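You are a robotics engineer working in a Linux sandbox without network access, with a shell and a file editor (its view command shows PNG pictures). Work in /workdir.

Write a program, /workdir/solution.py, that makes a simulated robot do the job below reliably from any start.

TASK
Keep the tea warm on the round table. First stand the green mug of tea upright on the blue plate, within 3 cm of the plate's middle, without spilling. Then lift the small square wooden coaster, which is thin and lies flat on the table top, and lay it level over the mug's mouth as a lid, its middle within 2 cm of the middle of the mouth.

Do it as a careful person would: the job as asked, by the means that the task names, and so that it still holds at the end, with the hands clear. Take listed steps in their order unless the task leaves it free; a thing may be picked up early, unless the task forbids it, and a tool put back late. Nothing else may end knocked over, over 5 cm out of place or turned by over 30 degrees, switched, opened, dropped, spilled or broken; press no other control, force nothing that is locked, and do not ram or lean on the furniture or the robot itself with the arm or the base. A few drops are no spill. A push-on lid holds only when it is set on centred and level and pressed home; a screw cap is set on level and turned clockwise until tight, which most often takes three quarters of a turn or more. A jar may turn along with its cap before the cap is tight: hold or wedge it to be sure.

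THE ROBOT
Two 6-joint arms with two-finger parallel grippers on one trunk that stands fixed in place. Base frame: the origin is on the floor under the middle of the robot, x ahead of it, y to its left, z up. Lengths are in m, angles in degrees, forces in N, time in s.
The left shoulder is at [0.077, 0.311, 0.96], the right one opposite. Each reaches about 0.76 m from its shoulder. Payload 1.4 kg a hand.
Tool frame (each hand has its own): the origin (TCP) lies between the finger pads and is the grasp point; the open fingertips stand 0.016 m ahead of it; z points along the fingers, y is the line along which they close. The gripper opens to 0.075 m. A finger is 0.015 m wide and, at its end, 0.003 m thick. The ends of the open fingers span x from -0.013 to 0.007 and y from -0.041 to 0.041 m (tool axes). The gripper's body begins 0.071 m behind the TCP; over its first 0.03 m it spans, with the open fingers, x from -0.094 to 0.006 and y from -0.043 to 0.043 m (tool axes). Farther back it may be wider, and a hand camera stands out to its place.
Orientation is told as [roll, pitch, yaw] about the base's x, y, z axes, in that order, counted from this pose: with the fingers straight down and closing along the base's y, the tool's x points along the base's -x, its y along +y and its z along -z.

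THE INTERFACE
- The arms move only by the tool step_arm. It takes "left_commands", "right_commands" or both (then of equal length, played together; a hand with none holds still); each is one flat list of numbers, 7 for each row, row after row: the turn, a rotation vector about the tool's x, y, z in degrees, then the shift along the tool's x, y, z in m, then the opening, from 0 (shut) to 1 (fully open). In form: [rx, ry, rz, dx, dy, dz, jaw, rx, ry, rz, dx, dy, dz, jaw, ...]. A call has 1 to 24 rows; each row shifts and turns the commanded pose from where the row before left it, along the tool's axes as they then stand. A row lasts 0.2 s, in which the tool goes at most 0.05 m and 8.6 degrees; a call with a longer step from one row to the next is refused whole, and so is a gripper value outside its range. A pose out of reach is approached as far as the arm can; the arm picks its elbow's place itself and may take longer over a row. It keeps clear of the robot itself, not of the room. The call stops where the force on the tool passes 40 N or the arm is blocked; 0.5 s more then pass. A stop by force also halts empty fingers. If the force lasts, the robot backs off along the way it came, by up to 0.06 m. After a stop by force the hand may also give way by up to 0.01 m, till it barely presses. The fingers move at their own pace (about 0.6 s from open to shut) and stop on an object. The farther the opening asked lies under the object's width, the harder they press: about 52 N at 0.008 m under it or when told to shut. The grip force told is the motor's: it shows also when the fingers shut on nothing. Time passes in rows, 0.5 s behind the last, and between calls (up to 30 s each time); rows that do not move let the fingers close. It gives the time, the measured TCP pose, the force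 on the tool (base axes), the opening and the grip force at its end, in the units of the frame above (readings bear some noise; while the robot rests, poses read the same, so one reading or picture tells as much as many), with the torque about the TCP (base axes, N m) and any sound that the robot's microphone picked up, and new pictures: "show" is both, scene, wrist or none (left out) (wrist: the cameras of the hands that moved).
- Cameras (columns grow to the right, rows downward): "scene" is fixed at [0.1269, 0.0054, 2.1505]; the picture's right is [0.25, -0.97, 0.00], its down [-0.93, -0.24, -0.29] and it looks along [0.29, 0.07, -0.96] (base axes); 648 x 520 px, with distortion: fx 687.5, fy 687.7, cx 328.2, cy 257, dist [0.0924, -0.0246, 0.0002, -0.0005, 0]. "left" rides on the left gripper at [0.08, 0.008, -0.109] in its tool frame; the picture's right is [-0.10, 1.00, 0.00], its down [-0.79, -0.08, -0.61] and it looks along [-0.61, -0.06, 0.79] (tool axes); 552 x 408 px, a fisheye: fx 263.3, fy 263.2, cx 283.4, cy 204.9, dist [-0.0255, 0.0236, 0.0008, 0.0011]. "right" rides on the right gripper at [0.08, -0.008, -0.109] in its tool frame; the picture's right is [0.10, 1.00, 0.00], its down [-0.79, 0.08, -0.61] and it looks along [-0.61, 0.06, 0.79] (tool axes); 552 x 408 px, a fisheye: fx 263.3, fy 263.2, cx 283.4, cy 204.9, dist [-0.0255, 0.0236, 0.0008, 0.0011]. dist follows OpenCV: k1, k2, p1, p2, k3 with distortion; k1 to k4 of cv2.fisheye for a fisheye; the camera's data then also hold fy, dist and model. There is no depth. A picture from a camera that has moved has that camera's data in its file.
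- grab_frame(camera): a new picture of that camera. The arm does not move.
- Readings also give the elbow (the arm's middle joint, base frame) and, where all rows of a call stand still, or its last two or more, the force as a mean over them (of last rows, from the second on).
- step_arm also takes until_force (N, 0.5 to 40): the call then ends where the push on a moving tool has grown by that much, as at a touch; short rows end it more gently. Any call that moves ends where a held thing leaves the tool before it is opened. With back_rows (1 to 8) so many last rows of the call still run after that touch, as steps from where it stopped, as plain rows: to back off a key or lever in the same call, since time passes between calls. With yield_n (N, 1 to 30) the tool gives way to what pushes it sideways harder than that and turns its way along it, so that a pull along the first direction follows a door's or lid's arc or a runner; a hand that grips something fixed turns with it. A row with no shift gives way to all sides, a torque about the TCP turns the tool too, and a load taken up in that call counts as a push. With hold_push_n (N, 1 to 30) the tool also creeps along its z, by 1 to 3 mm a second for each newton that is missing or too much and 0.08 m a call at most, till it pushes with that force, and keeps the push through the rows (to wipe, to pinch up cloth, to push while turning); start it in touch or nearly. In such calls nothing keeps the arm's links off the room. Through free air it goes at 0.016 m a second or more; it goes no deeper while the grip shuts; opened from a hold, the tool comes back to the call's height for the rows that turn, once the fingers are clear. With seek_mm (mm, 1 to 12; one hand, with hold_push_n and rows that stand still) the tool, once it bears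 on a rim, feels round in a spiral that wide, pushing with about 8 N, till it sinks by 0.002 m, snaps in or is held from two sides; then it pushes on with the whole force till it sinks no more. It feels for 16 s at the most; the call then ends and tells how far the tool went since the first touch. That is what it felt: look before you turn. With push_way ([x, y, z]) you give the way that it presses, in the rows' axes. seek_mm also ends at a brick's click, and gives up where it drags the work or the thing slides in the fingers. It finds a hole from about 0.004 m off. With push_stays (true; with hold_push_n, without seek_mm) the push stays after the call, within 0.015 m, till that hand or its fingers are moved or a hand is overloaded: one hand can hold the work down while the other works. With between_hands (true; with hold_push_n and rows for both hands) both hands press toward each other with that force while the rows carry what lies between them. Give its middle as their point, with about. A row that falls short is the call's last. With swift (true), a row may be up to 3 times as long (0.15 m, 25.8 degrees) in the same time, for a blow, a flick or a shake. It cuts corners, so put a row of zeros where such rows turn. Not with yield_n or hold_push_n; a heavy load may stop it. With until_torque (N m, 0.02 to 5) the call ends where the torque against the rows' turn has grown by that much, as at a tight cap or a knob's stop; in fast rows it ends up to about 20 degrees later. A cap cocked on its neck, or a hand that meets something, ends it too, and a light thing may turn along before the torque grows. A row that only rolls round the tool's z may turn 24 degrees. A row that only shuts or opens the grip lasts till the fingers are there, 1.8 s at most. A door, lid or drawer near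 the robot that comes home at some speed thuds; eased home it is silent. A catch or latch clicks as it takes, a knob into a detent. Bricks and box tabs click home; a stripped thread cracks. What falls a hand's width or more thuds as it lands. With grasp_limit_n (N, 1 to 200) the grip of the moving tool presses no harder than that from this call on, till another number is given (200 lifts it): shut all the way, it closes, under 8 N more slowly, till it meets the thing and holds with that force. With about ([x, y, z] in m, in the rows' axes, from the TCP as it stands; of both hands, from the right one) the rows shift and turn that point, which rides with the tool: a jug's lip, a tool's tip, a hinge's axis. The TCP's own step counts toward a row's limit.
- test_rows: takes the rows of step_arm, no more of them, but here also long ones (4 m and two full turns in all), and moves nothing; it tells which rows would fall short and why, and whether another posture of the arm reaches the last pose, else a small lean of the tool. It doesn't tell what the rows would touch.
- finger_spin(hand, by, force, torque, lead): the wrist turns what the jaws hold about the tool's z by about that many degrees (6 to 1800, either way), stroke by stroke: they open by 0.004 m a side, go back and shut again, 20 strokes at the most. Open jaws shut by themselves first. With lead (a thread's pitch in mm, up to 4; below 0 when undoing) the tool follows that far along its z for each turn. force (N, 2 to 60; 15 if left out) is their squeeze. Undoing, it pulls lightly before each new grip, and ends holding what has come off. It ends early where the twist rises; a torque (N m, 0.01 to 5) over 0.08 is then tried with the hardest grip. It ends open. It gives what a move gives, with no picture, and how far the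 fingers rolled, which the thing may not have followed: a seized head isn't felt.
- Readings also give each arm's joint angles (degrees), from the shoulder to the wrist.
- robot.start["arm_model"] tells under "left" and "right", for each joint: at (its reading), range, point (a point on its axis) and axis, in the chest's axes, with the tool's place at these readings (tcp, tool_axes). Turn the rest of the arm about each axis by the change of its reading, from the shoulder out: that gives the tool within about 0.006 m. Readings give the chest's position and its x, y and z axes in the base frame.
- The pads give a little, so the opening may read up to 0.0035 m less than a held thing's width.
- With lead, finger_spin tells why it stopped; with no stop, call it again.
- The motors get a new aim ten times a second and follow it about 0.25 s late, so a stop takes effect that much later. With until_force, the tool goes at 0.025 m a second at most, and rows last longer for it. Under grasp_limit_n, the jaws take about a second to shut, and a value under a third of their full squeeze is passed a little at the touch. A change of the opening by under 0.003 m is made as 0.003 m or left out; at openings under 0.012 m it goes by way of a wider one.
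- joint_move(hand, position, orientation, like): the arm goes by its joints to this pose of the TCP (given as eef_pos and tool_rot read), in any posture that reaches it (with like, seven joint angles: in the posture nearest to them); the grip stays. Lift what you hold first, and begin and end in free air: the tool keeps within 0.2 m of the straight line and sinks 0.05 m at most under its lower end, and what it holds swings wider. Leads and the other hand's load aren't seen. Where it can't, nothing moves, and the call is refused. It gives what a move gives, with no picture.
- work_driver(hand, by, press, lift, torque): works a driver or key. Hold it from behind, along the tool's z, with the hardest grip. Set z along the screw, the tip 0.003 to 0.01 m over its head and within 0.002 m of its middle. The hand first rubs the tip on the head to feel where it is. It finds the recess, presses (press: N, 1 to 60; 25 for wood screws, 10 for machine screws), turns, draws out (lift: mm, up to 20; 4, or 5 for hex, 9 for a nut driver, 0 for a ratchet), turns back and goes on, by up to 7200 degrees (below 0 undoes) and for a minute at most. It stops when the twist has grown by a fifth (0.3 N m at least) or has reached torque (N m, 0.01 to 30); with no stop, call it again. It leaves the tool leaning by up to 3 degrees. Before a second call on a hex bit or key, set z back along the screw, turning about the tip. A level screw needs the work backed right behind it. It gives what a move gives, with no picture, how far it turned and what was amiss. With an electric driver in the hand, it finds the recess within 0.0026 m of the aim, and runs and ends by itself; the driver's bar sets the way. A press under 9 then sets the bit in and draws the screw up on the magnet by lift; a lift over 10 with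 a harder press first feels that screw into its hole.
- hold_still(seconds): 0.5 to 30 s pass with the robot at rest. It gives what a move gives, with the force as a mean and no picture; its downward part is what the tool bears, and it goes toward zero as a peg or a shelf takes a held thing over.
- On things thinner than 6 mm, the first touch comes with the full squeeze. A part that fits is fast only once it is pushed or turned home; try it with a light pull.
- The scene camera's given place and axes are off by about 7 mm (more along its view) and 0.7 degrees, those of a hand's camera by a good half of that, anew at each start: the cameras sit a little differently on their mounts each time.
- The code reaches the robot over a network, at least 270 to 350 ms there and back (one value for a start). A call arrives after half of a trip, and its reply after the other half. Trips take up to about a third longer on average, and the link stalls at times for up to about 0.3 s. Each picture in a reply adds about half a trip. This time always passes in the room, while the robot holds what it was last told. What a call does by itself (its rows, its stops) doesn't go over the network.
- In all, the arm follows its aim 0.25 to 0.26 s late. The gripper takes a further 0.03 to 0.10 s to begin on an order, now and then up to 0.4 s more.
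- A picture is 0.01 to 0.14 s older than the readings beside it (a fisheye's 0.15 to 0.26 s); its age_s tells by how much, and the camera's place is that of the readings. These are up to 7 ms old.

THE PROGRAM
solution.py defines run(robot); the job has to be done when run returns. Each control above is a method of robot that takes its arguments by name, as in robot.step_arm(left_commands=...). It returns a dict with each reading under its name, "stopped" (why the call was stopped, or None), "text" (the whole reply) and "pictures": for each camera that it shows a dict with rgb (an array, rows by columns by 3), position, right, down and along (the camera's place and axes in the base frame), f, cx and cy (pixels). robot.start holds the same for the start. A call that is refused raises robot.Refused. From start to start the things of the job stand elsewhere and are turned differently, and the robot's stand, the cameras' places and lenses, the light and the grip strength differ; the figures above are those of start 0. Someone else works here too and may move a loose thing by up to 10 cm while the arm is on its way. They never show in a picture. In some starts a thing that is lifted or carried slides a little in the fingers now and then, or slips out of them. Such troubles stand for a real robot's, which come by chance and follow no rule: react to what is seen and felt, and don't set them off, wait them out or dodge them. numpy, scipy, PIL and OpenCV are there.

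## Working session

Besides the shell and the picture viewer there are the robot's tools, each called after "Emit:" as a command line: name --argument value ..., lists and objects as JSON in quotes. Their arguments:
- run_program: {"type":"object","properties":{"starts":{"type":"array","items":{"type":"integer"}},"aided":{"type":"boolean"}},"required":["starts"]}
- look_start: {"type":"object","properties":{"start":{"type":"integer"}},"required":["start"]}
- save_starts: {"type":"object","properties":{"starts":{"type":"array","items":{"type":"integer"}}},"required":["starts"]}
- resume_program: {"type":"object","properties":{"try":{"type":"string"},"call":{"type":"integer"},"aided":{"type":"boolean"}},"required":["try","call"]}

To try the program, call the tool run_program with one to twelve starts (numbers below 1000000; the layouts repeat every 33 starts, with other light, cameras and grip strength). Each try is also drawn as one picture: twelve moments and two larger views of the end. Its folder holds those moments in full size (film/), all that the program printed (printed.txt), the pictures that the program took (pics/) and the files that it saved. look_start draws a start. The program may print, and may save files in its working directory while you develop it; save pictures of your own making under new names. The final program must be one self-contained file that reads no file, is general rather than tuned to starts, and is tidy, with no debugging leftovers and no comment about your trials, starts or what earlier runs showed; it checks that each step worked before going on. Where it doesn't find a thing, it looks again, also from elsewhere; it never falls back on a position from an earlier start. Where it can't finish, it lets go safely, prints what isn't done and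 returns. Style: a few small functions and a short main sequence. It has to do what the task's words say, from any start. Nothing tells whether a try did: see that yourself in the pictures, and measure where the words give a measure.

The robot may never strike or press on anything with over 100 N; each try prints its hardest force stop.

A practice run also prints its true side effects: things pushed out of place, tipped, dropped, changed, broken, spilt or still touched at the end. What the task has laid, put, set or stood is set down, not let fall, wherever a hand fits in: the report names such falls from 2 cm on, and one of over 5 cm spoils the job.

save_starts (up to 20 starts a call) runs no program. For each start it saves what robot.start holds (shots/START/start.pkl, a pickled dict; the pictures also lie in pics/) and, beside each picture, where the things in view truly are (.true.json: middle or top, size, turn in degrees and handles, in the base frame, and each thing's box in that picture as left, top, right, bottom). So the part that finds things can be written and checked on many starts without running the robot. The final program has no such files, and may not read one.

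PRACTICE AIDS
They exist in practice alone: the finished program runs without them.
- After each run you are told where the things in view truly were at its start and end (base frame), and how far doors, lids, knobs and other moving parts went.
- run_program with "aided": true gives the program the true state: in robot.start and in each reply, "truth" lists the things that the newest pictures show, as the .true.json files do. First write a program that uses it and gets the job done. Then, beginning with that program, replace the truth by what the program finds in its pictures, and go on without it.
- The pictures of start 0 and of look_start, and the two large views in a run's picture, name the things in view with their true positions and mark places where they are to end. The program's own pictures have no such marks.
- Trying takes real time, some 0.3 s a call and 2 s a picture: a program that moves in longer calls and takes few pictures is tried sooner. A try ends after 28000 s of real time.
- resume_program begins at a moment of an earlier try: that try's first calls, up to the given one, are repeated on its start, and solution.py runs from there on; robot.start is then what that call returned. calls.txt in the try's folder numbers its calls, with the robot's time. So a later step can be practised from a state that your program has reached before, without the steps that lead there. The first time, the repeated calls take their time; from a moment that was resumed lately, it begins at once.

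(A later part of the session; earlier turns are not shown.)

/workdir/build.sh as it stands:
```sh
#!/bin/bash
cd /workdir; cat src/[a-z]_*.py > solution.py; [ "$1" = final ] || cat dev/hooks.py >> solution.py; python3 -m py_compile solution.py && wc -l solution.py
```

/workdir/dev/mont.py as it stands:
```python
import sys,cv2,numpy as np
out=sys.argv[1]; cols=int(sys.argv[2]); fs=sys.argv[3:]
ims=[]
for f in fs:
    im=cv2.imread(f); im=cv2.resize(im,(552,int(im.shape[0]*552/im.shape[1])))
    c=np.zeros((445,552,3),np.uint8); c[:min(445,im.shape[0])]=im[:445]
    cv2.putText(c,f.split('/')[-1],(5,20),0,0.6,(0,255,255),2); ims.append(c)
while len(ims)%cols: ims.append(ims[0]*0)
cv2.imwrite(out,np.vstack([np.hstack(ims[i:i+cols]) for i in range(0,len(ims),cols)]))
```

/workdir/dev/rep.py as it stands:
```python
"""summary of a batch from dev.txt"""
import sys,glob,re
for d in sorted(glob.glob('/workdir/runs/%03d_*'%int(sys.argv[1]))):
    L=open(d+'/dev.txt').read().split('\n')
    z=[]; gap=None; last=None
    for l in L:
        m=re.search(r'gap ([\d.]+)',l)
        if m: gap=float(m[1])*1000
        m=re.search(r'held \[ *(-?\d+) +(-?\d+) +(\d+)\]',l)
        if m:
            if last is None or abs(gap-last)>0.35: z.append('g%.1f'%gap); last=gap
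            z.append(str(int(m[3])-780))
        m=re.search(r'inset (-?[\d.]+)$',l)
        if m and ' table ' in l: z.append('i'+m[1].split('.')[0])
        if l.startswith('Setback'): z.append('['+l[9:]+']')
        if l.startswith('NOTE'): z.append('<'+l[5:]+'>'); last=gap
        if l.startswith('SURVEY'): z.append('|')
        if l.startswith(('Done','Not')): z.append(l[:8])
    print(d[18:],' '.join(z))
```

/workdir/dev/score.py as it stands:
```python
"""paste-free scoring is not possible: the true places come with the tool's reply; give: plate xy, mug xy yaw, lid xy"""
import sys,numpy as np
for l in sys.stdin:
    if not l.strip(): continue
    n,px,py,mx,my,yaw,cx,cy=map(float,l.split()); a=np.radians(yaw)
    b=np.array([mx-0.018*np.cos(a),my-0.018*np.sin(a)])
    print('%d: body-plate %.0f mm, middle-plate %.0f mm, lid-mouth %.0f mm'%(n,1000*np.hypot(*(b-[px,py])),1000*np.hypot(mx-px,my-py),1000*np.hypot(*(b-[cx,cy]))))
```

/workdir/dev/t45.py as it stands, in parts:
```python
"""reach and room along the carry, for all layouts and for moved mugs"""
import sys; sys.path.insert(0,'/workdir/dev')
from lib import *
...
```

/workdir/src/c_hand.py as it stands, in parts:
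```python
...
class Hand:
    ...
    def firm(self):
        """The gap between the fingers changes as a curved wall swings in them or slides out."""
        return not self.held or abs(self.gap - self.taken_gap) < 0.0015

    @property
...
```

```bash
cd /workdir; python3 dev/rep.py 37 | cut -c1-330
```

```text
start108 | <dip 52 gap 0.0076> 5 13 g7.2 11 g6.8 5 | <dip 27 gap 0.0083> g7.9 3 10 15 8 | Done: th
start116 | <dip 58 gap 0.0070> 6 14 g4.3 7 2 | <dip 36 gap 0.0088> 6 5 9 [the mug has left the fingers] | <lean [649  39 798] [-4.3 22.4] 49/97 49/97 67/97 67/97 true tilt 24> <dip 40 gap 0.0081> [the mug has left the fingers] | <lean [652  44 797] [-3.  20.6] 73/102 73/101 75/101 75/101 true tilt 22> <dip 38 gap 0.0079> 19 22 2
start12 | <dip 49 gap 0.0069> 6 15 11 g6.2 14 11 | Done: th
start141 | <dip 52 gap 0.0068> 5 14 g4.1 7 g3.7 6 | <dip 28 gap 0.0088> 4 12 g8.2 11 11 23 9 | Done: th
start18 | <dip 58 gap 0.0074> 7 12 g6.8 8 g6.2 21 19 9 | Done: th
start182 | <dip 59 gap 0.0067> 11 g8.1 5 g4.1 4 | <dip 34 gap 0.0081> 7 5 7 9 19 9 | Done: th
start19 | [the right hand stays 10 mm off its goal] | <dip 58 gap 0.0076> 14 14 8 3 | <dip 56 gap 0.0074> 11 22 19 9 | Done: th
start221 | <dip 37 gap 0.0077> 6 14 13 18 9 | Done: th
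start227 | <dip 58 gap 0.0065> 13 g5.3 11 10 4 | <lean [558  40 780] [0. 0.] 107/138 105/138 39/138 40/138 true tilt 0> <dip 53 gap 0.0071> 10 g6.6 20 21 9 | Done: th
start31 | <dip 56 gap 0.0079> 7 15 g3.2 6 5 | <lean [585  83 780] [0. 0.] 75/112 49/111 22/114 23/114 true tilt 0> <dip 37 gap 0.0084> 10 6 13 g7.9 20 10 | Done: th
start32 | <dip 52 gap 0.0073> 10 16 12 15 19 9 | Done: th
start9 | <dip 52 gap 0.0076> 13 12 10 4 | <dip 27 gap 0.0076> 3 8 12 10 19 8 | Done: th
```

```bash
cd /workdir; python3 dev/rep.py 37 | grep 116; grep -n -A4 -B12 "mug has left" runs/037_start116/dev.txt | cut -c1-235 | sed 's/trim \[[^]]*\]//; s/|t[0-9].*held/ held/'; echo; grep -B12 "stays" runs/037_start19/dev.txt | cut -c1-210
```

```text
start116 | <dip 58 gap 0.0070> 6 14 g4.3 7 2 | <dip 36 gap 0.0088> 6 5 9 [the mug has left the fingers] | <lean [649  39 798] [-4.3 22.4] 49/97 49/97 67/97 67/97 true tilt 24> <dip 40 gap 0.0081> [the mug has left the fingers] | <lean [652  44 797] [-3.  20.6] 73/102 73/101 75/101 75/101 true tilt 22> <dip 38 gap 0.0079> 19 22 24 14 7 | Done: th
43-   look 040_right mug err [16 -3 -4] [-0.   0.4 -1. ] chg [ 2  1 -2] miss [ 2  2 -1] [ 0.2 -0.2  0.8] t38/46 p40/40 m55/76 c0/0|t38/46 p40/40 m56/76 c0/0  
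44- 41 t78 r pinch/pinch/open [644  78 864] miss [ 3  3 -1] F [-4.8, -3.4, 1.6] gap 0.0088   q [ 33.7  66.6 -47.8 106.6   0.9  -0.7]
45- 42 t80 r pinch/pinch/relax [643  79 864] miss [-1  1  1] F [-12.0, -7.6, -3.3] gap 0.0088   q [ 33.8  66.5 -47.7 106.6   0.9  -0.7]
46- 43 t81 r move/drive/drive [645  78 866] miss [0 0 2] F [-8.8, -5.1, -4.8] gap 0.0088   q [ 33.6  66.6 -48.2 106.9   1.   -0.6]
47-NOTE dip 36 gap 0.0088
48- 44 t82 r move_mug/drive/drive [642  77 869] miss [-3 -2 -8] F [-3.2, -3.2, -5.8] gap 0.0088   q [ 33.7  66.7 -49.7 109.4   0.8  -0.8]
49-   look 045_right plate err [15 -6 -3] [ 0.1  0.8 -2.5] chg [-1 -3  1] miss [-4 -5 -7] [-0.3  1.  -1.4] t38/45 p41/41 c0/0 held [617 103 786] tilt [2.6 1.1] grip [69 37 
50- 46 t85 r move/drive/drive [644  75 869] miss [-1 -1 -7] F [-7.5, -4.4, -6.2] gap 0.0088   q [ 33.6  66.1 -47.4 106.1   1.5  -1.9]
51-   look 047_right plate err [15 -5 -4] [ 0.1  0.9 -2.9] chg [ 0  1 -1] miss [-1  0 -7] [-0.7  1.1 -0.8] t42/43 p39/39 c0/0 held [623 106 785] tilt [1.  0.7] grip [69 37 
52- 48 t88 r move/drive/drive [644  77 872] miss [-1  0 -3] F [5.6, 4.2, -5.2] gap 0.0088   q [ 33.5  65.4 -46.5 105.3   2.   -2.2]
53-   look 049_right plate err [15 -5 -4] [ 0.1  0.9 -2.9] chg [0 1 0] miss [-1  1 -3] [-0.4  0.4 -0.3] t40/43 p38/37 c0/0 held [623 107 789] tilt [0.5 0.3] grip [69 37 47]
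54- 51 t94 r move_mug/drive/drive [678 -11 952] miss [0 0 0] F [0.6, 0.8, 0.9] gap 0.0000   q [ 26.9  50.1 -29.5  94.8  -2.7  -3.6]
55:Setback: the mug has left the fingers
56- 52 t95 r withdraw/let_go/relax [678 -11 952] miss [0 0 0] F [0.3, -0.4, 0.2] gap 0.0000   q [ 26.9  50.1 -29.5  94.8  -2.7  -3.6]
57- 53 t97 r move/drive/drive [ 654  -26 1012] miss [0 0 4] F [8.9, 4.1, 1.2] gap 0.0000   q [ 26.6  40.4 -25.6 100.1  -2.7  -3.6]
58- 54 t102 r travel/drive/drive [ 330 -432 1032] miss [ 0 -2  2] F [0.6, 0.6, 0.6] gap 0.0000   q [-35.2  -9.4  12.2 157.1  26.8 -53.3]
59-SURVEY {'table': ([1077, -82, 780], 0), 'plate': ([665, -75, 780], 0), 'mug': ([645, 73, 780], -105), 'coaster': ([682, -256, 780], 33)} inset 157 m28/35 p80/80 m28/35 c51/52
--
65- 59 t114 r travel/drive/drive [586  90 946] miss [ 0 -2  8] F [4.2, 4.6, 0.3] gap 0.0400   q [ 39.3  53.8 -43.2 119.1  -1.5 -23.3]
66-   look 060_right mug err [16 -1 -1] [-0.8  0.2 -1.9] chg [ 1 -1 -1] miss [ 2 -3  7] [-0.4 -0.7 -0.1] t129/160 p0/0 m70/98 c0/0|t129/160 p0/0 m70/98 c0/0  
67- 61 t116 r move/drive/drive [599  94 911] miss [1 0 0] F [-1.2, -0.1, -0.7] gap 0.0400   q [ 38.7  58.1 -43.8 115.6  -0.4 -23.4]
68-   look 062_right mug err [15  0 -1] [-0.6  0.2 -1.9] chg [-1  1  0] miss [0 1 1] [ 0.2 -0.2  0. ] t129/146 p0/0 m52/63 c0/0|t129/146 p0/0 m52/63 c0/0  
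69- 63 t120 r move/drive/drive [617  95 870] miss [0 0 2] F [-1.5, -1.5, 0.7] gap 0.0400   q [ 37.5  65.1 -47.8 112.3   0.4 -23.8]
70-   look 064_right mug err [16  0 -1] [-0.3  0.8 -2.3] chg [1 0 0] miss [1 0 3] [ 0.7  0.3 -0.6] t77/84 p9/9 m57/64 c0/0|t78/85 p9/9 m57/64 c0/0  
71- 65 t123 r pinch/pinch/open [618  96 870] miss [1 2 3] F [-7.8, -4.8, -0.5] gap 0.0081   q [ 37.4  65.4 -48.2 112.4   1.  -24. ]
72- 66 t124 r pinch/pinch/relax [618  97 870] miss [0 1 1] F [8.7, 6.0, 0.3] gap 0.0081   q [ 37.5  65.2 -47.9 112.1   1.1 -23.9]
73- 67 t126 r move/drive/drive [618  96 871] miss [0 0 2] F [-10.8, -8.2, -4.8] gap 0.0081   q [ 37.5  65.5 -48.8 113.    0.9 -24. ]
74-NOTE dip 40 gap 0.0081
75- 68 t128 r move_mug/drive/drive [627  85 904] miss [ 4  3 14] F [13.0, 8.9, -2.4] gap 0.0025   q [ 33.7  56.8 -34.4  99.4   9.4 -16.6]
76-   look [] plate err [16  0 -1] [-0.3  0.8 -2.3] chg [0 0 0] miss [0 0 0] [0. 0. 0.]   
77:Setback: the mug has left the fingers
78- 71 t132 l travel/drive/drive [ 380  370 1080] miss [0 0 0] F [-3.3, -1.4, -3.7] gap 0.0401   q [ 23.6  -0.1  -6.2 167.3 -29.4  51.7]
79- 72 t133 r withdraw/let_go/relax [631  89 919] miss [0 1 0] F [4.2, 3.3, 1.1] gap 0.0000   q [ 33.7  56.  -34.5  97.7   9.4 -16.6]
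80- 73 t136 r move/drive/drive [609  87 975] miss [2 1 2] F [10.8, 7.5, 1.2] gap 0.0000   q [ 34.9  47.9 -32.2 102.9   8.3 -16.1]
81- 74 t140 r travel/drive/drive [ 379 -372 1082] miss [-1 -2  2] F [-0.2, 0.8, -0.1] gap 0.0000   q [-23.1  -1.9  -4.9 166.   30.1 -54.8]

 12 t28 r move/drive/drive [475 207 909] miss [ 0 -2  1] F [-9.2, -11.0, -1.2] gap 0.0401 trim [0. 0. 0. 0. 0. 0.]  q [ 49.7  54.2 -36.5 108.2   8.5  -3.9]
   look 013_right mug err [  8  -8 -11] [-3.4 -0.6  1.8] chg [-1 -3  1] miss [-1 -5  2] [-0.4 -0.2  0.8] t41/84 p0/0 m82/116 c0/0|t41/85 p0/0 m82/115 c0/0  
 14 t31 r move/drive/drive [486 229 866] miss [1 1 3] F [-11.0, -13.5, 0.3] gap 0.0401 trim [ 0.1  0.3 -0.4  0.2 -0.   0.1]  q [ 50.4  64.8 -46.2 106.4   7.7  -2.8]
   look 015_right mug err [  7  -9 -12] [-1.4 -2.7  0.5] chg [-1 -1 -1] miss [0 0 2] [ 2.6 -2.6 -1. ] t16/41 p0/0 m43/66 c0/0|t19/36 p0/0 m39/66 c0/0  
 16 t34 r move/drive/drive [485 230 864] miss [0 1 1] F [-1.5, -0.9, -1.2] gap 0.0401 trim [ 0.1  0.4 -0.6  0.5 -0.1  0.2]  q [ 50.2  72.1 -62.5 119.1   9.2  -3.5]
   look 017_right mug err [  4 -11 -11] [ 1.2 -2.7 -0.7] chg [-3 -2  1] miss [-2 -1  1] [ 2.6  0.1 -1. ] t19/41 p0/0 m47/73 c0/0|t19/42 p0/0 m54/74 c0/0  
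 18 t36 r move/drive/drive [479 223 860] miss [-6 -5 -3] F [-1.7, -1.1, -1.0] gap 0.0401 trim [ 0.   0.2 -0.1  0.2 -0.   0.2]  q [ 50.2  75.6 -70.  125.6   9.1  -5.2]
   look 019_right mug err [  4 -11 -12] [ 1.6 -2.7 -0.8] chg [ 0  0 -1] miss [-5 -6 -4] [ 0.3  0.4 -0.3] t21/46 p0/0 m56/76 c0/0|t21/46 p0/0 m57/76 c0/0  
 20 t39 r move/drive/drive [478 222 859] miss [-7 -7 -5] F [-3.4, -4.7, 1.5] gap 0.0401 trim [ 0.   1.4 -2.7  1.5 -0.1  0.1]  q [ 50.3  77.3 -73.7 128.3   9.   -5.8]
   look 021_right mug err [  5 -11 -11] [-2.1 -0.2  1.3] chg [1 0 1] miss [-5 -7 -2] [-4.1  2.7  2.1] t20/48 p0/0 m55/77 c0/0|t28/53 p0/0 m52/82 c0/0  
 22 t42 r move/drive/drive [488 230 862] miss [ 3  1 -2] F [11.5, 13.2, 1.0] gap 0.0401 trim [-0.   1.8 -3.   1.8 -0.1  0.1]  q [ 50.4  70.9 -58.3 114.3   7.4  -3.7]
   look 023_right mug err [  7 -10 -13] [-1.4 -2.7  0.4] chg [ 2  2 -3] miss [ 3  2 -9] [ 0.2 -1.7 -1. ] t17/39 p0/0 m53/74 c0/0|t20/36 p0/0 m50/76 c0/0  
Setback: the right hand stays 10 mm off its goal
```

```bash
cd /workdir; python3 - <<'E'
import sys; sys.path.insert(0,'/workdir/dev'); from sub import sub
sub('src/c_hand.py',('''        """The gap between the fingers changes as a curved wall swings in them or slides out."""
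        return not self.held or abs(self.gap - self.taken_gap) < 0.0015
''','''        """The gap between the fingers changes as the mug's curved wall swings in them or slides out."""
        return self.held != 'mug' or abs(self.gap - self.taken_gap) < 0.0015
'''))
E
./build.sh final; awk 'length>120' solution.py | wc -l; diff old/final_a.py solution.py; cp solution.py old/final_b.py; cp -r src old/src_038; md5sum solution.py
```

```text
1160 solution.py
0
388,389c388,389
<         """The fingers come together as a curved wall slides out of them."""
<         return self.gap > self.taken_gap - 0.0015
---
>         """The gap between the fingers changes as the mug's curved wall swings in them or slides out."""
>         return self.held != 'mug' or abs(self.gap - self.taken_gap) < 0.0015
705c705
< CLEARANCE, ROOM_TO_SLIDE, BESIDE_PLATE = 0.012, 0.006, PLATE_RADIUS + 2 * MUG_RADIUS
---
> CLEARANCE, CROSSING, TIP_BACK, BESIDE_PLATE = 0.012, PLATE_RIM + 0.009, 11 * DEG, PLATE_RADIUS + 2 * MUG_RADIUS
789c789,792
<     """The legs of the mug's way: up, on to the plate's side, and over its rim. All are low, so a fall is short."""
---
>     """The legs of the mug's way: up, on to the plate's side, and over its rim.
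> 
>     All are low, so that a fall is short; the mug is tipped back a little to get its front over the rim.
>     """
794,799c797,801
<     apart = span(places - scene['plate'].p)
<     rim = PLATE_RIM + ROOM_TO_SLIDE
<     under = np.interp(apart, (0, 0.06, BESIDE_PLATE - 0.02, BESIDE_PLATE - 0.005), (PLATE_FLOOR, rim, rim, 0))
<     places[:, 2] = TABLE_TOP + under + CLEARANCE
<     poses = Pose(places, np.array([start.R, *goal.R @ turn(Z, left[1:] * twist)]))
<     rise = np.argmax(under > 0)
---
>     apart, marks = span(places - scene['plate'].p), (0, 0.06, 0.12, BESIDE_PLATE - 0.02, BESIDE_PLATE - 0.005)
>     places[:, 2] = TABLE_TOP + np.interp(apart, marks, (PLATE_FLOOR + CLEARANCE, *[CROSSING] * 3, CLEARANCE))
>     tipped = turn(np.cross(Z, level(bearing(way))), np.interp(apart, marks, (0, 0, TIP_BACK, TIP_BACK, 0)))
>     poses = Pose(places, tipped @ goal.R @ turn(Z, left * twist))
>     rise = np.argmax(apart < marks[-1])
940c942
<         if miss < tolerance or not moves_left:
---
>         if miss < tolerance or not moves_left or not hand.firm:
974c976
<     way_out, hand.way_out, hand.held = hand.way_out, None, None
---
>     hand.held = None
977a980
>     way_out, hand.way_out = hand.way_out, None
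1033c1036
<         if not hand.firm or approach(scene, hand, leg[-1], 'plate', 0.006) > 0.015:
---
>         if approach(scene, hand, leg[-1], 'plate', 0.006) > 0.015 or not hand.firm:
24180919b933778d8fc74b9b00fc4eb8  solution.py
```

Emit:
run_program --starts '[231,234,238,240,243,246,250,252,254,256,260,262]'

```text
start 231: the program ran to its end; ended at 151 s after 86 calls; force stops 0; side effects: none; picture: runs/038_start231/film.png
truly, at the start (base frame, m): green mug middle [0.674, 0.167, 0.826], turned -90.0 degrees; waffle plate top [0.61, -0.043, 0.786], turned -81.0 degrees; wooden coaster middle [0.55, -0.285, 0.783], turned -88.0 degrees; side plate middle [0.61, -0.043, 0.79], turned -81.0 degrees
truly, at the end (base frame, m): green mug middle [0.62, -0.064, 0.832], turned -95.0 degrees; waffle plate top [0.61, -0.043, 0.786], turned -81.0 degrees; wooden coaster middle [0.616, -0.042, 0.881], turned -153.0 degrees
truly, parts that move: bamboo turntable turns from 0 (shut) to 360 (open) degrees: 0 at the start, 0 to 0 on the way, 0 at the end
Done: the mug stands on the plate with the coaster on it as a lid.

start 234: the program ran to its end; ended at 154 s after 84 calls; force stops 0; side effects: none; picture: runs/038_start234/film.png
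truly, at the start (base frame, m): green mug middle [0.616, 0.221, 0.826], turned -90.0 degrees; waffle plate top [0.525, 0.003, 0.786], turned -166.0 degrees; wooden coaster middle [0.548, -0.19, 0.783], turned 171.0 degrees; side plate middle [0.525, 0.003, 0.79], turned -166.0 degrees
truly, at the end (base frame, m): green mug middle [0.522, -0.015, 0.832], turned -114.0 degrees; waffle plate top [0.525, 0.003, 0.786], turned -166.0 degrees; wooden coaster middle [0.522, 0.005, 0.881], turned 95.0 degrees
truly, parts that move: bamboo turntable turns from 0 (shut) to 360 (open) degrees: 0 at the start, 0 to 0 on the way, 0 at the end
Done: the mug stands on the plate with the coaster on it as a lid.

start 238: the program ran to its end; ended at 172 s after 93 calls; force stops 0; side effects: none; picture: runs/038_start238/film.png
truly, at the start (base frame, m): green mug middle [0.622, 0.266, 0.826], turned -90.0 degrees; waffle plate top [0.516, 0.016, 0.786], turned 140.0 degrees; wooden coaster middle [0.582, -0.242, 0.783], turned -11.0 degrees; side plate middle [0.516, 0.016, 0.79], turned 140.0 degrees
truly, at the end (base frame, m): green mug middle [0.51, 0.001, 0.832], turned -112.0 degrees; waffle plate top [0.516, 0.016, 0.786], turned 140.0 degrees; wooden coaster middle [0.513, 0.023, 0.881], turned -96.0 degrees
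truly, parts that move: bamboo turntable turns from 0 (shut) to 360 (open) degrees: 0 at the start, 0 to 0 on the way, 0 at the end
Setback: the right hand doesn't see the coaster where it was
Setback: a pose is out of reach
Done: the mug stands on the plate with the coaster on it as a lid.

start 240: the program ran to its end; ended at 202 s after 115 calls; force stops 0; side effects: none; picture: runs/038_start240/film.png
truly, at the start (base frame, m): green mug middle [0.642, 0.15, 0.826], turned -90.0 degrees; waffle plate top [0.73, -0.082, 0.786], turned -100.0 degrees; wooden coaster middle [0.573, -0.295, 0.783], turned 173.0 degrees
truly, at the end (base frame, m): green mug middle [0.727, -0.095, 0.832], turned -107.0 degrees; waffle plate top [0.73, -0.082, 0.786], turned -100.0 degrees; wooden coaster middle [0.732, -0.079, 0.881], turned 110.0 degrees
truly, parts that move: bamboo turntable turns from 0 (shut) to 360 (open) degrees: 0 at the start, 0 to 0 on the way, 0 at the end
Done: the mug stands on the plate with the coaster on it as a lid.

start 243: the program ran to its end; ended at 149 s after 84 calls; force stops 0; side effects: none; picture: runs/038_start243/film.png
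truly, at the start (base frame, m): green mug middle [0.561, 0.208, 0.826], turned -90.0 degrees; waffle plate top [0.546, -0.056, 0.786], turned -5.0 degrees; wooden coaster middle [0.593, -0.24, 0.783], turned -60.0 degrees; side plate middle [0.546, -0.056, 0.79], turned -5.0 degrees
truly, at the end (base frame, m): green mug middle [0.537, -0.072, 0.832], turned -116.0 degrees; waffle plate top [0.546, -0.056, 0.786], turned -5.0 degrees; wooden coaster middle [0.543, -0.049, 0.881], turned -120.0 degrees
truly, parts that move: bamboo turntable turns from 0 (shut) to 360 (open) degrees: 0 at the start, 0 to 0 on the way, 0 at the end
Done: the mug stands on the plate with the coaster on it as a lid.

start 246: the program ran to its end; ended at 150 s after 82 calls; force stops 0; side effects: none; picture: runs/038_start246/film.png
truly, at the start (base frame, m): green mug middle [0.56, 0.243, 0.826], turned -90.0 degrees; waffle plate top [0.559, -0.074, 0.786], turned -88.0 degrees; wooden coaster middle [0.611, -0.244, 0.783], turned -1.0 degrees; side plate middle [0.559, -0.074, 0.79], turned -88.0 degrees
truly, at the end (base frame, m): green mug middle [0.555, -0.093, 0.832], turned -108.0 degrees; waffle plate top [0.559, -0.074, 0.786], turned -88.0 degrees; wooden coaster middle [0.554, -0.071, 0.881], turned -71.0 degrees
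truly, parts that move: bamboo turntable turns from 0 (shut) to 360 (open) degrees: 0 at the start, 0 to 0 on the way, 0 at the end
Done: the mug stands on the plate with the coaster on it as a lid.

start 250: the program ran to its end; ended at 158 s after 84 calls; force stops 0; side effects: none; picture: runs/038_start250/film.png
truly, at the start (base frame, m): green mug middle [0.511, 0.195, 0.826], turned -90.0 degrees; waffle plate top [0.616, -0.098, 0.786], turned -97.0 degrees; wooden coaster middle [0.565, -0.284, 0.783], turned -87.0 degrees; side plate middle [0.616, -0.098, 0.79], turned -97.0 degrees
truly, at the end (base frame, m): green mug middle [0.608, -0.112, 0.832], turned -112.0 degrees; waffle plate top [0.616, -0.098, 0.786], turned -97.0 degrees; wooden coaster middle [0.606, -0.093, 0.881], turned -149.0 degrees
truly, parts that move: bamboo turntable turns from 0 (shut) to 360 (open) degrees: 0 at the start, 0 to 0 on the way, 0 at the end
Done: the mug stands on the plate with the coaster on it as a lid.

start 252: the program ran to its end; ended at 165 s after 95 calls; force stops 0; side effects: none; picture: runs/038_start252/film.png
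truly, at the start (base frame, m): green mug middle [0.565, 0.166, 0.826], turned -90.0 degrees; waffle plate top [0.617, -0.024, 0.786], turned -78.0 degrees; wooden coaster middle [0.51, -0.276, 0.783], turned 96.0 degrees; side plate middle [0.617, -0.024, 0.79], turned -78.0 degrees
truly, at the end (base frame, m): green mug middle [0.62, -0.042, 0.832], turned -91.0 degrees; waffle plate top [0.617, -0.024, 0.786], turned -78.0 degrees; wooden coaster middle [0.614, -0.023, 0.881], turned 30.0 degrees
truly, parts that move: bamboo turntable turns from 0 (shut) to 360 (open) degrees: 0 at the start, 0 to 0 on the way, 0 at the end
Setback: the right hand doesn't see the coaster where it was
Done: the mug stands on the plate with the coaster on it as a lid.

start 254: the program ran to its end; ended at 147 s after 81 calls; force stops 0; side effects: none; picture: runs/038_start254/film.png
truly, at the start (base frame, m): green mug middle [0.637, 0.17, 0.826], turned -90.0 degrees; waffle plate top [0.672, -0.013, 0.786], turned 180.0 degrees; wooden coaster middle [0.549, -0.225, 0.783], turned 138.0 degrees; side plate middle [0.672, -0.013, 0.79], turned 180.0 degrees
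truly, at the end (base frame, m): green mug middle [0.677, -0.028, 0.832], turned -87.0 degrees; waffle plate top [0.672, -0.013, 0.786], turned 180.0 degrees; wooden coaster middle [0.669, -0.016, 0.881], turned 154.0 degrees
truly, parts that move: bamboo turntable turns from 0 (shut) to 360 (open) degrees: 0 at the start, 0 to 0 on the way, 0 at the end
Done: the mug stands on the plate with the coaster on it as a lid.

start 256: the program ran to its end; ended at 152 s after 88 calls; force stops 0; side effects: none; picture: runs/038_start256/film.png
truly, at the start (base frame, m): green mug middle [0.697, 0.2, 0.826], turned -90.0 degrees; waffle plate top [0.618, -0.087, 0.786], turned 6.0 degrees; wooden coaster middle [0.638, -0.271, 0.783], turned 170.0 degrees; side plate middle [0.618, -0.087, 0.79], turned 6.0 degrees
truly, at the end (base frame, m): green mug middle [0.615, -0.107, 0.832], turned -108.0 degrees; waffle plate top [0.618, -0.087, 0.786], turned 6.0 degrees; wooden coaster middle [0.614, -0.089, 0.881], turned 100.0 degrees
truly, parts that move: bamboo turntable turns from 0 (shut) to 360 (open) degrees: 0 at the start, 0 to 0 on the way, 0 at the end
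Done: the mug stands on the plate with the coaster on it as a lid.

start 260: the program ran to its end; ended at 328 s after 176 calls; force stops 1, the hardest at 40 N; side effects: none; picture: runs/038_start260/film.png
truly, at the start (base frame, m): green mug middle [0.613, 0.167, 0.826], turned -90.0 degrees; waffle plate top [0.644, -0.11, 0.786], turned -71.0 degrees; wooden coaster middle [0.689, -0.34, 0.783], turned -1.0 degrees; side plate middle [0.644, -0.11, 0.79], turned -71.0 degrees
truly, at the end (base frame, m): green mug middle [0.636, -0.122, 0.832], turned -123.0 degrees; waffle plate top [0.644, -0.11, 0.786], turned -72.0 degrees; wooden coaster middle [0.642, -0.104, 0.881], turned -69.0 degrees
truly, parts that move: bamboo turntable turns from 0 (shut) to 360 (open) degrees: 0 at the start, 0 to 0 on the way, 0 at the end
Setback: the right hand doesn't see the coaster where it was
Setback: stopped in row 6 (right hand): the force on the tool passed its limit at 40 N (the readings are from after the stop); the commanded pose is now the measured one
Setback: the coaster doesn't follow the finger
Done: the mug stands on the plate with the coaster on it as a lid.

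start 262: the program ran to its end; ended at 199 s after 111 calls; force stops 0; side effects: none; picture: runs/038_start262/film.png
truly, at the start (base frame, m): green mug middle [0.648, 0.232, 0.826], turned -90.0 degrees; waffle plate top [0.691, -0.048, 0.786], turned 165.0 degrees; wooden coaster middle [0.663, -0.248, 0.783], turned 59.0 degrees
truly, at the end (base frame, m): green mug middle [0.685, -0.059, 0.832], turned -110.0 degrees; waffle plate top [0.691, -0.048, 0.786], turned 165.0 degrees; wooden coaster middle [0.684, -0.036, 0.881], turned -6.0 degrees
truly, parts that move: bamboo turntable turns from 0 (shut) to 360 (open) degrees: 0 at the start, 0 to 0 on the way, 0 at the end
Done: the mug stands on the plate with the coaster on it as a lid.
```

```bash
cd /workdir; python3 dev/score.py <<'E'
231 0.61 -0.043 0.62 -0.064 -95 0.616 -0.042
234 0.525 0.003 0.522 -0.015 -114 0.522 0.005
238 0.516 0.016 0.51 0.001 -112 0.513 0.023
240 0.73 -0.082 0.727 -0.095 -107 0.732 -0.079
243 0.546 -0.056 0.537 -0.072 -116 0.543 -0.049
246 0.559 -0.074 0.555 -0.093 -108 0.554 -0.071
250 0.616 -0.098 0.608 -0.112 -112 0.606 -0.093
252 0.617 -0.024 0.62 -0.042 -91 0.614 -0.023
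254 0.672 -0.013 0.677 -0.028 -87 0.669 -0.016
256 0.618 -0.087 0.615 -0.107 -108 0.614 -0.089
260 0.644 -0.11 0.636 -0.122 -123 0.642 -0.104
262 0.691 -0.048 0.685 -0.059 -110 0.684 -0.036
E
d=runs/038_start260; grep -n "joint_move\|grab_frame" $d/calls.txt | cut -d: -f2 | tr '\n' ';'; echo; ls $d/pics | grep png | tr '\n' ' '; echo;  grep -n "joint_move\|grab_frame" runs/038_start238/calls.txt | cut -d: -f2 | tr '\n' ';'
```

```text
231: body-plate 12 mm, middle-plate 23 mm, lid-mouth 7 mm
234: body-plate 5 mm, middle-plate 18 mm, lid-mouth 8 mm
238: body-plate 2 mm, middle-plate 16 mm, lid-mouth 6 mm
240: body-plate 5 mm, middle-plate 13 mm, lid-mouth 1 mm
243: body-plate 1 mm, middle-plate 18 mm, lid-mouth 7 mm
246: body-plate 2 mm, middle-plate 19 mm, lid-mouth 8 mm
250: body-plate 3 mm, middle-plate 16 mm, lid-mouth 9 mm
252: body-plate 3 mm, middle-plate 18 mm, lid-mouth 6 mm
254: body-plate 5 mm, middle-plate 16 mm, lid-mouth 9 mm
256: body-plate 4 mm, middle-plate 20 mm, lid-mouth 7 mm
260: body-plate 4 mm, middle-plate 14 mm, lid-mouth 5 mm
262: body-plate 6 mm, middle-plate 13 mm, lid-mouth 9 mm
7 15.0 s grab_frame;34 61.5 s grab_frame;61 111.5 s grab_frame;69 129.1 s grab_frame;76 143.8 s joint_move;81 153.5 s grab_frame;93 179.0 s grab_frame;110 211.4 s grab_frame;124 238.6 s grab_frame;138 265.6 s grab_frame;151 290.4 s grab_frame;154 296.6 s grab_frame;157 299.9 s grab_frame;160 303.1 s grab_frame;163 306.5 s grab_frame;166 309.6 s grab_frame;169 313.2 s grab_frame;175 326.3 s grab_frame;
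000_left.png 000_right.png 000_scene.png 002_left.png 005_right.png 009_scene.png 011_left.png 014_left.png 017_left.png 019_left.png 025_left.png 028_left.png 030_left.png 033_left.png 037_left.png 044_scene.png 047_right.png 049_right.png 052_right.png 054_right.png 057_right.png 063_right.png 066_right.png 068_right.png 072_right.png 079_scene.png 081_right.png 084_right.png 089_scene.png 091_right.png 094_right.png 103_scene.png 105_right.png 108_right.png 112_right.png 117_scene.png 119_right.png 121_right.png 126_right.png 128_right.png 131_right.png 137_scene.png 139_right.png 141_right.png 146_right.png 148_right.png 153_scene.png 155_right.png 157_right.png 162_right.png 164_right.png 169_scene.png 171_right.png 173_right.png 182_right.png 183_scene.png 185_right.png 186_scene.png 188_right.png 189_scene.png 191_right.png 192_scene.png 194_right.png 195_scene.png 197_right.png 198_scene.png 200_right.png 201_scene.png 207_scene.png 208_right.png 
7 15.6 s grab_frame;36 68.3 s grab_frame;44 85.7 s grab_frame;60 114.8 s grab_frame;73 138.2 s grab_frame;76 145.5 s grab_frame;79 148.9 s grab_frame;82 152.4 s grab_frame;85 155.9 s grab_frame;89 162.1 s joint_move;92 170.1 s grab_frame;
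```

View /workdir/runs/038_start260/film.png

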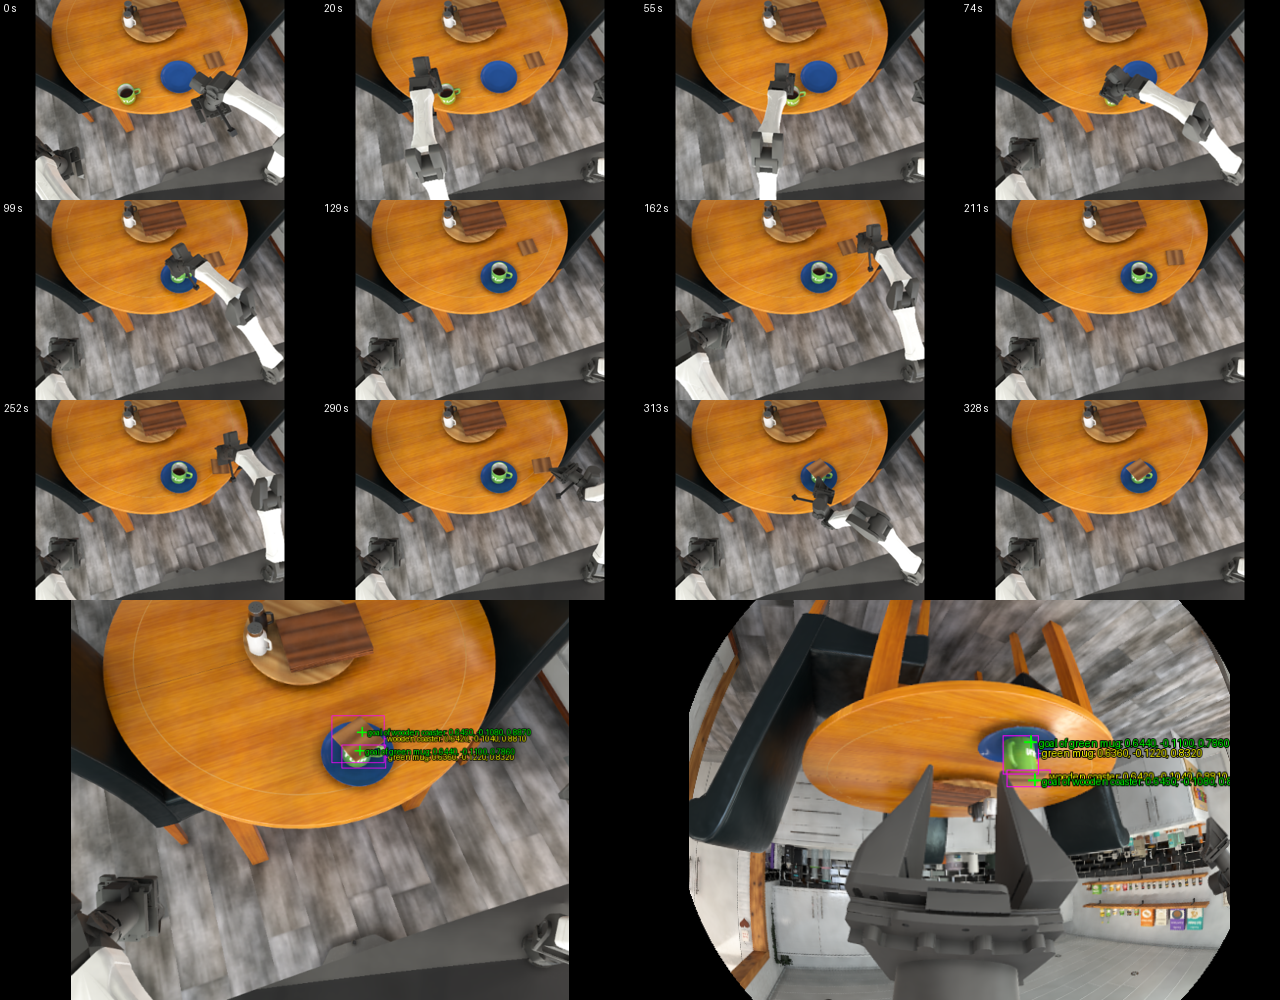

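```bash
cd /workdir; sed -n 66,80p runs/038_start260/calls.txt | tr '\n' ';'; echo; sed -n 82,93p runs/038_start238/calls.txt | tr '\n' ';'; d=runs/038_start260/pics; python3 dev/mont.py dev/b.png 3 $d/089_scene.png $d/094_right.png $d/103_scene.png; ./build.sh
```

```text
66 123.0 s step_arm;67 125.2 s step_arm;68 128.7 s step_arm;69 129.1 s grab_frame;70 134.0 s step_arm;71 135.2 s step_arm;72 137.6 s step_arm;73 138.8 s step_arm;74 140.5 s step_arm;75 142.7 s step_arm;76 143.8 s joint_move;77 145.9 s step_arm;78 146.9 s step_arm;79 149.4 s step_arm;80 153.2 s step_arm;
82 152.4 s grab_frame;83 154.1 s step_arm;84 155.3 s step_arm;85 155.9 s grab_frame;86 157.2 s step_arm;87 159.1 s step_arm;88 161.0 s step_arm;89 162.1 s joint_move;90 167.7 s step_arm;91 169.8 s step_arm;92 170.1 s grab_frame;93 171.8 s step_arm;1305 solution.py
```

View /workdir/dev/b.png

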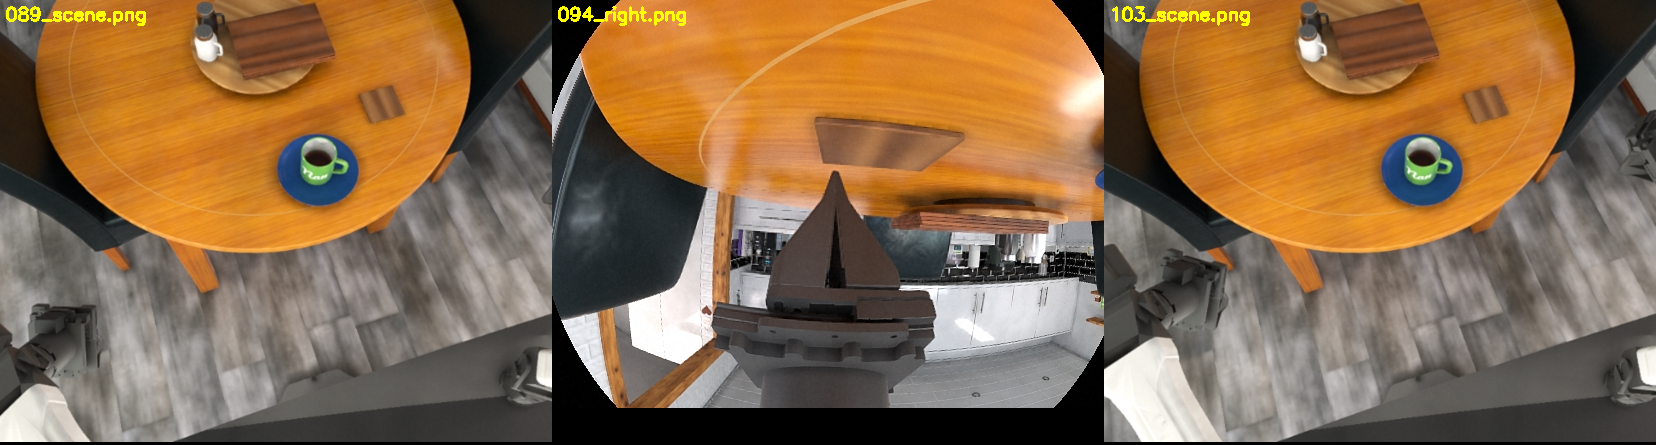

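Emit:
run_program --starts '[260,238]' --aided true

```text
start 260: the program ran to its end; ended at 435 s after 260 calls; force stops 0; side effects: none; picture: runs/039_start260/film.png
truly, at the start (base frame, m): green mug middle [0.613, 0.167, 0.826], turned -90.0 degrees; waffle plate top [0.644, -0.11, 0.786], turned -71.0 degrees; wooden coaster middle [0.689, -0.34, 0.783], turned -1.0 degrees; side plate middle [0.644, -0.11, 0.79], turned -71.0 degrees
truly, at the end (base frame, m): green mug middle [0.638, -0.136, 0.832], turned -128.0 degrees; waffle plate top [0.653, -0.124, 0.786], turned -73.0 degrees; wooden coaster middle [0.637, -0.15, 0.881], turned 33.0 degrees
truly, parts that move: bamboo turntable turns from 0 (shut) to 360 (open) degrees: 0 at the start, 0 to 0 on the way, 0 at the end
Setback: the mug has left the fingers
Setback: the coaster isn't found
Setback: the coaster isn't found
Setback: the coaster isn't found
Setback: the coaster isn't found
Setback: the coaster isn't found
Setback: the coaster isn't found
Setback: the coaster isn't found
Not done: the lid on the mug.

start 238: the program ran to its end; ended at 148 s after 81 calls; force stops 0; side effects: none; picture: runs/039_start238/film.png
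truly, at the start (base frame, m): green mug middle [0.622, 0.266, 0.826], turned -90.0 degrees; waffle plate top [0.516, 0.016, 0.786], turned 140.0 degrees; wooden coaster middle [0.582, -0.242, 0.783], turned -11.0 degrees; side plate middle [0.516, 0.016, 0.79], turned 140.0 degrees
truly, at the end (base frame, m): green mug middle [0.512, -0.001, 0.832], turned -120.0 degrees; waffle plate top [0.516, 0.016, 0.786], turned 140.0 degrees; wooden coaster middle [0.523, 0.011, 0.881], turned 46.0 degrees
truly, parts that move: bamboo turntable turns from 0 (shut) to 360 (open) degrees: 0 at the start, 0 to 0 on the way, 0 at the end
```

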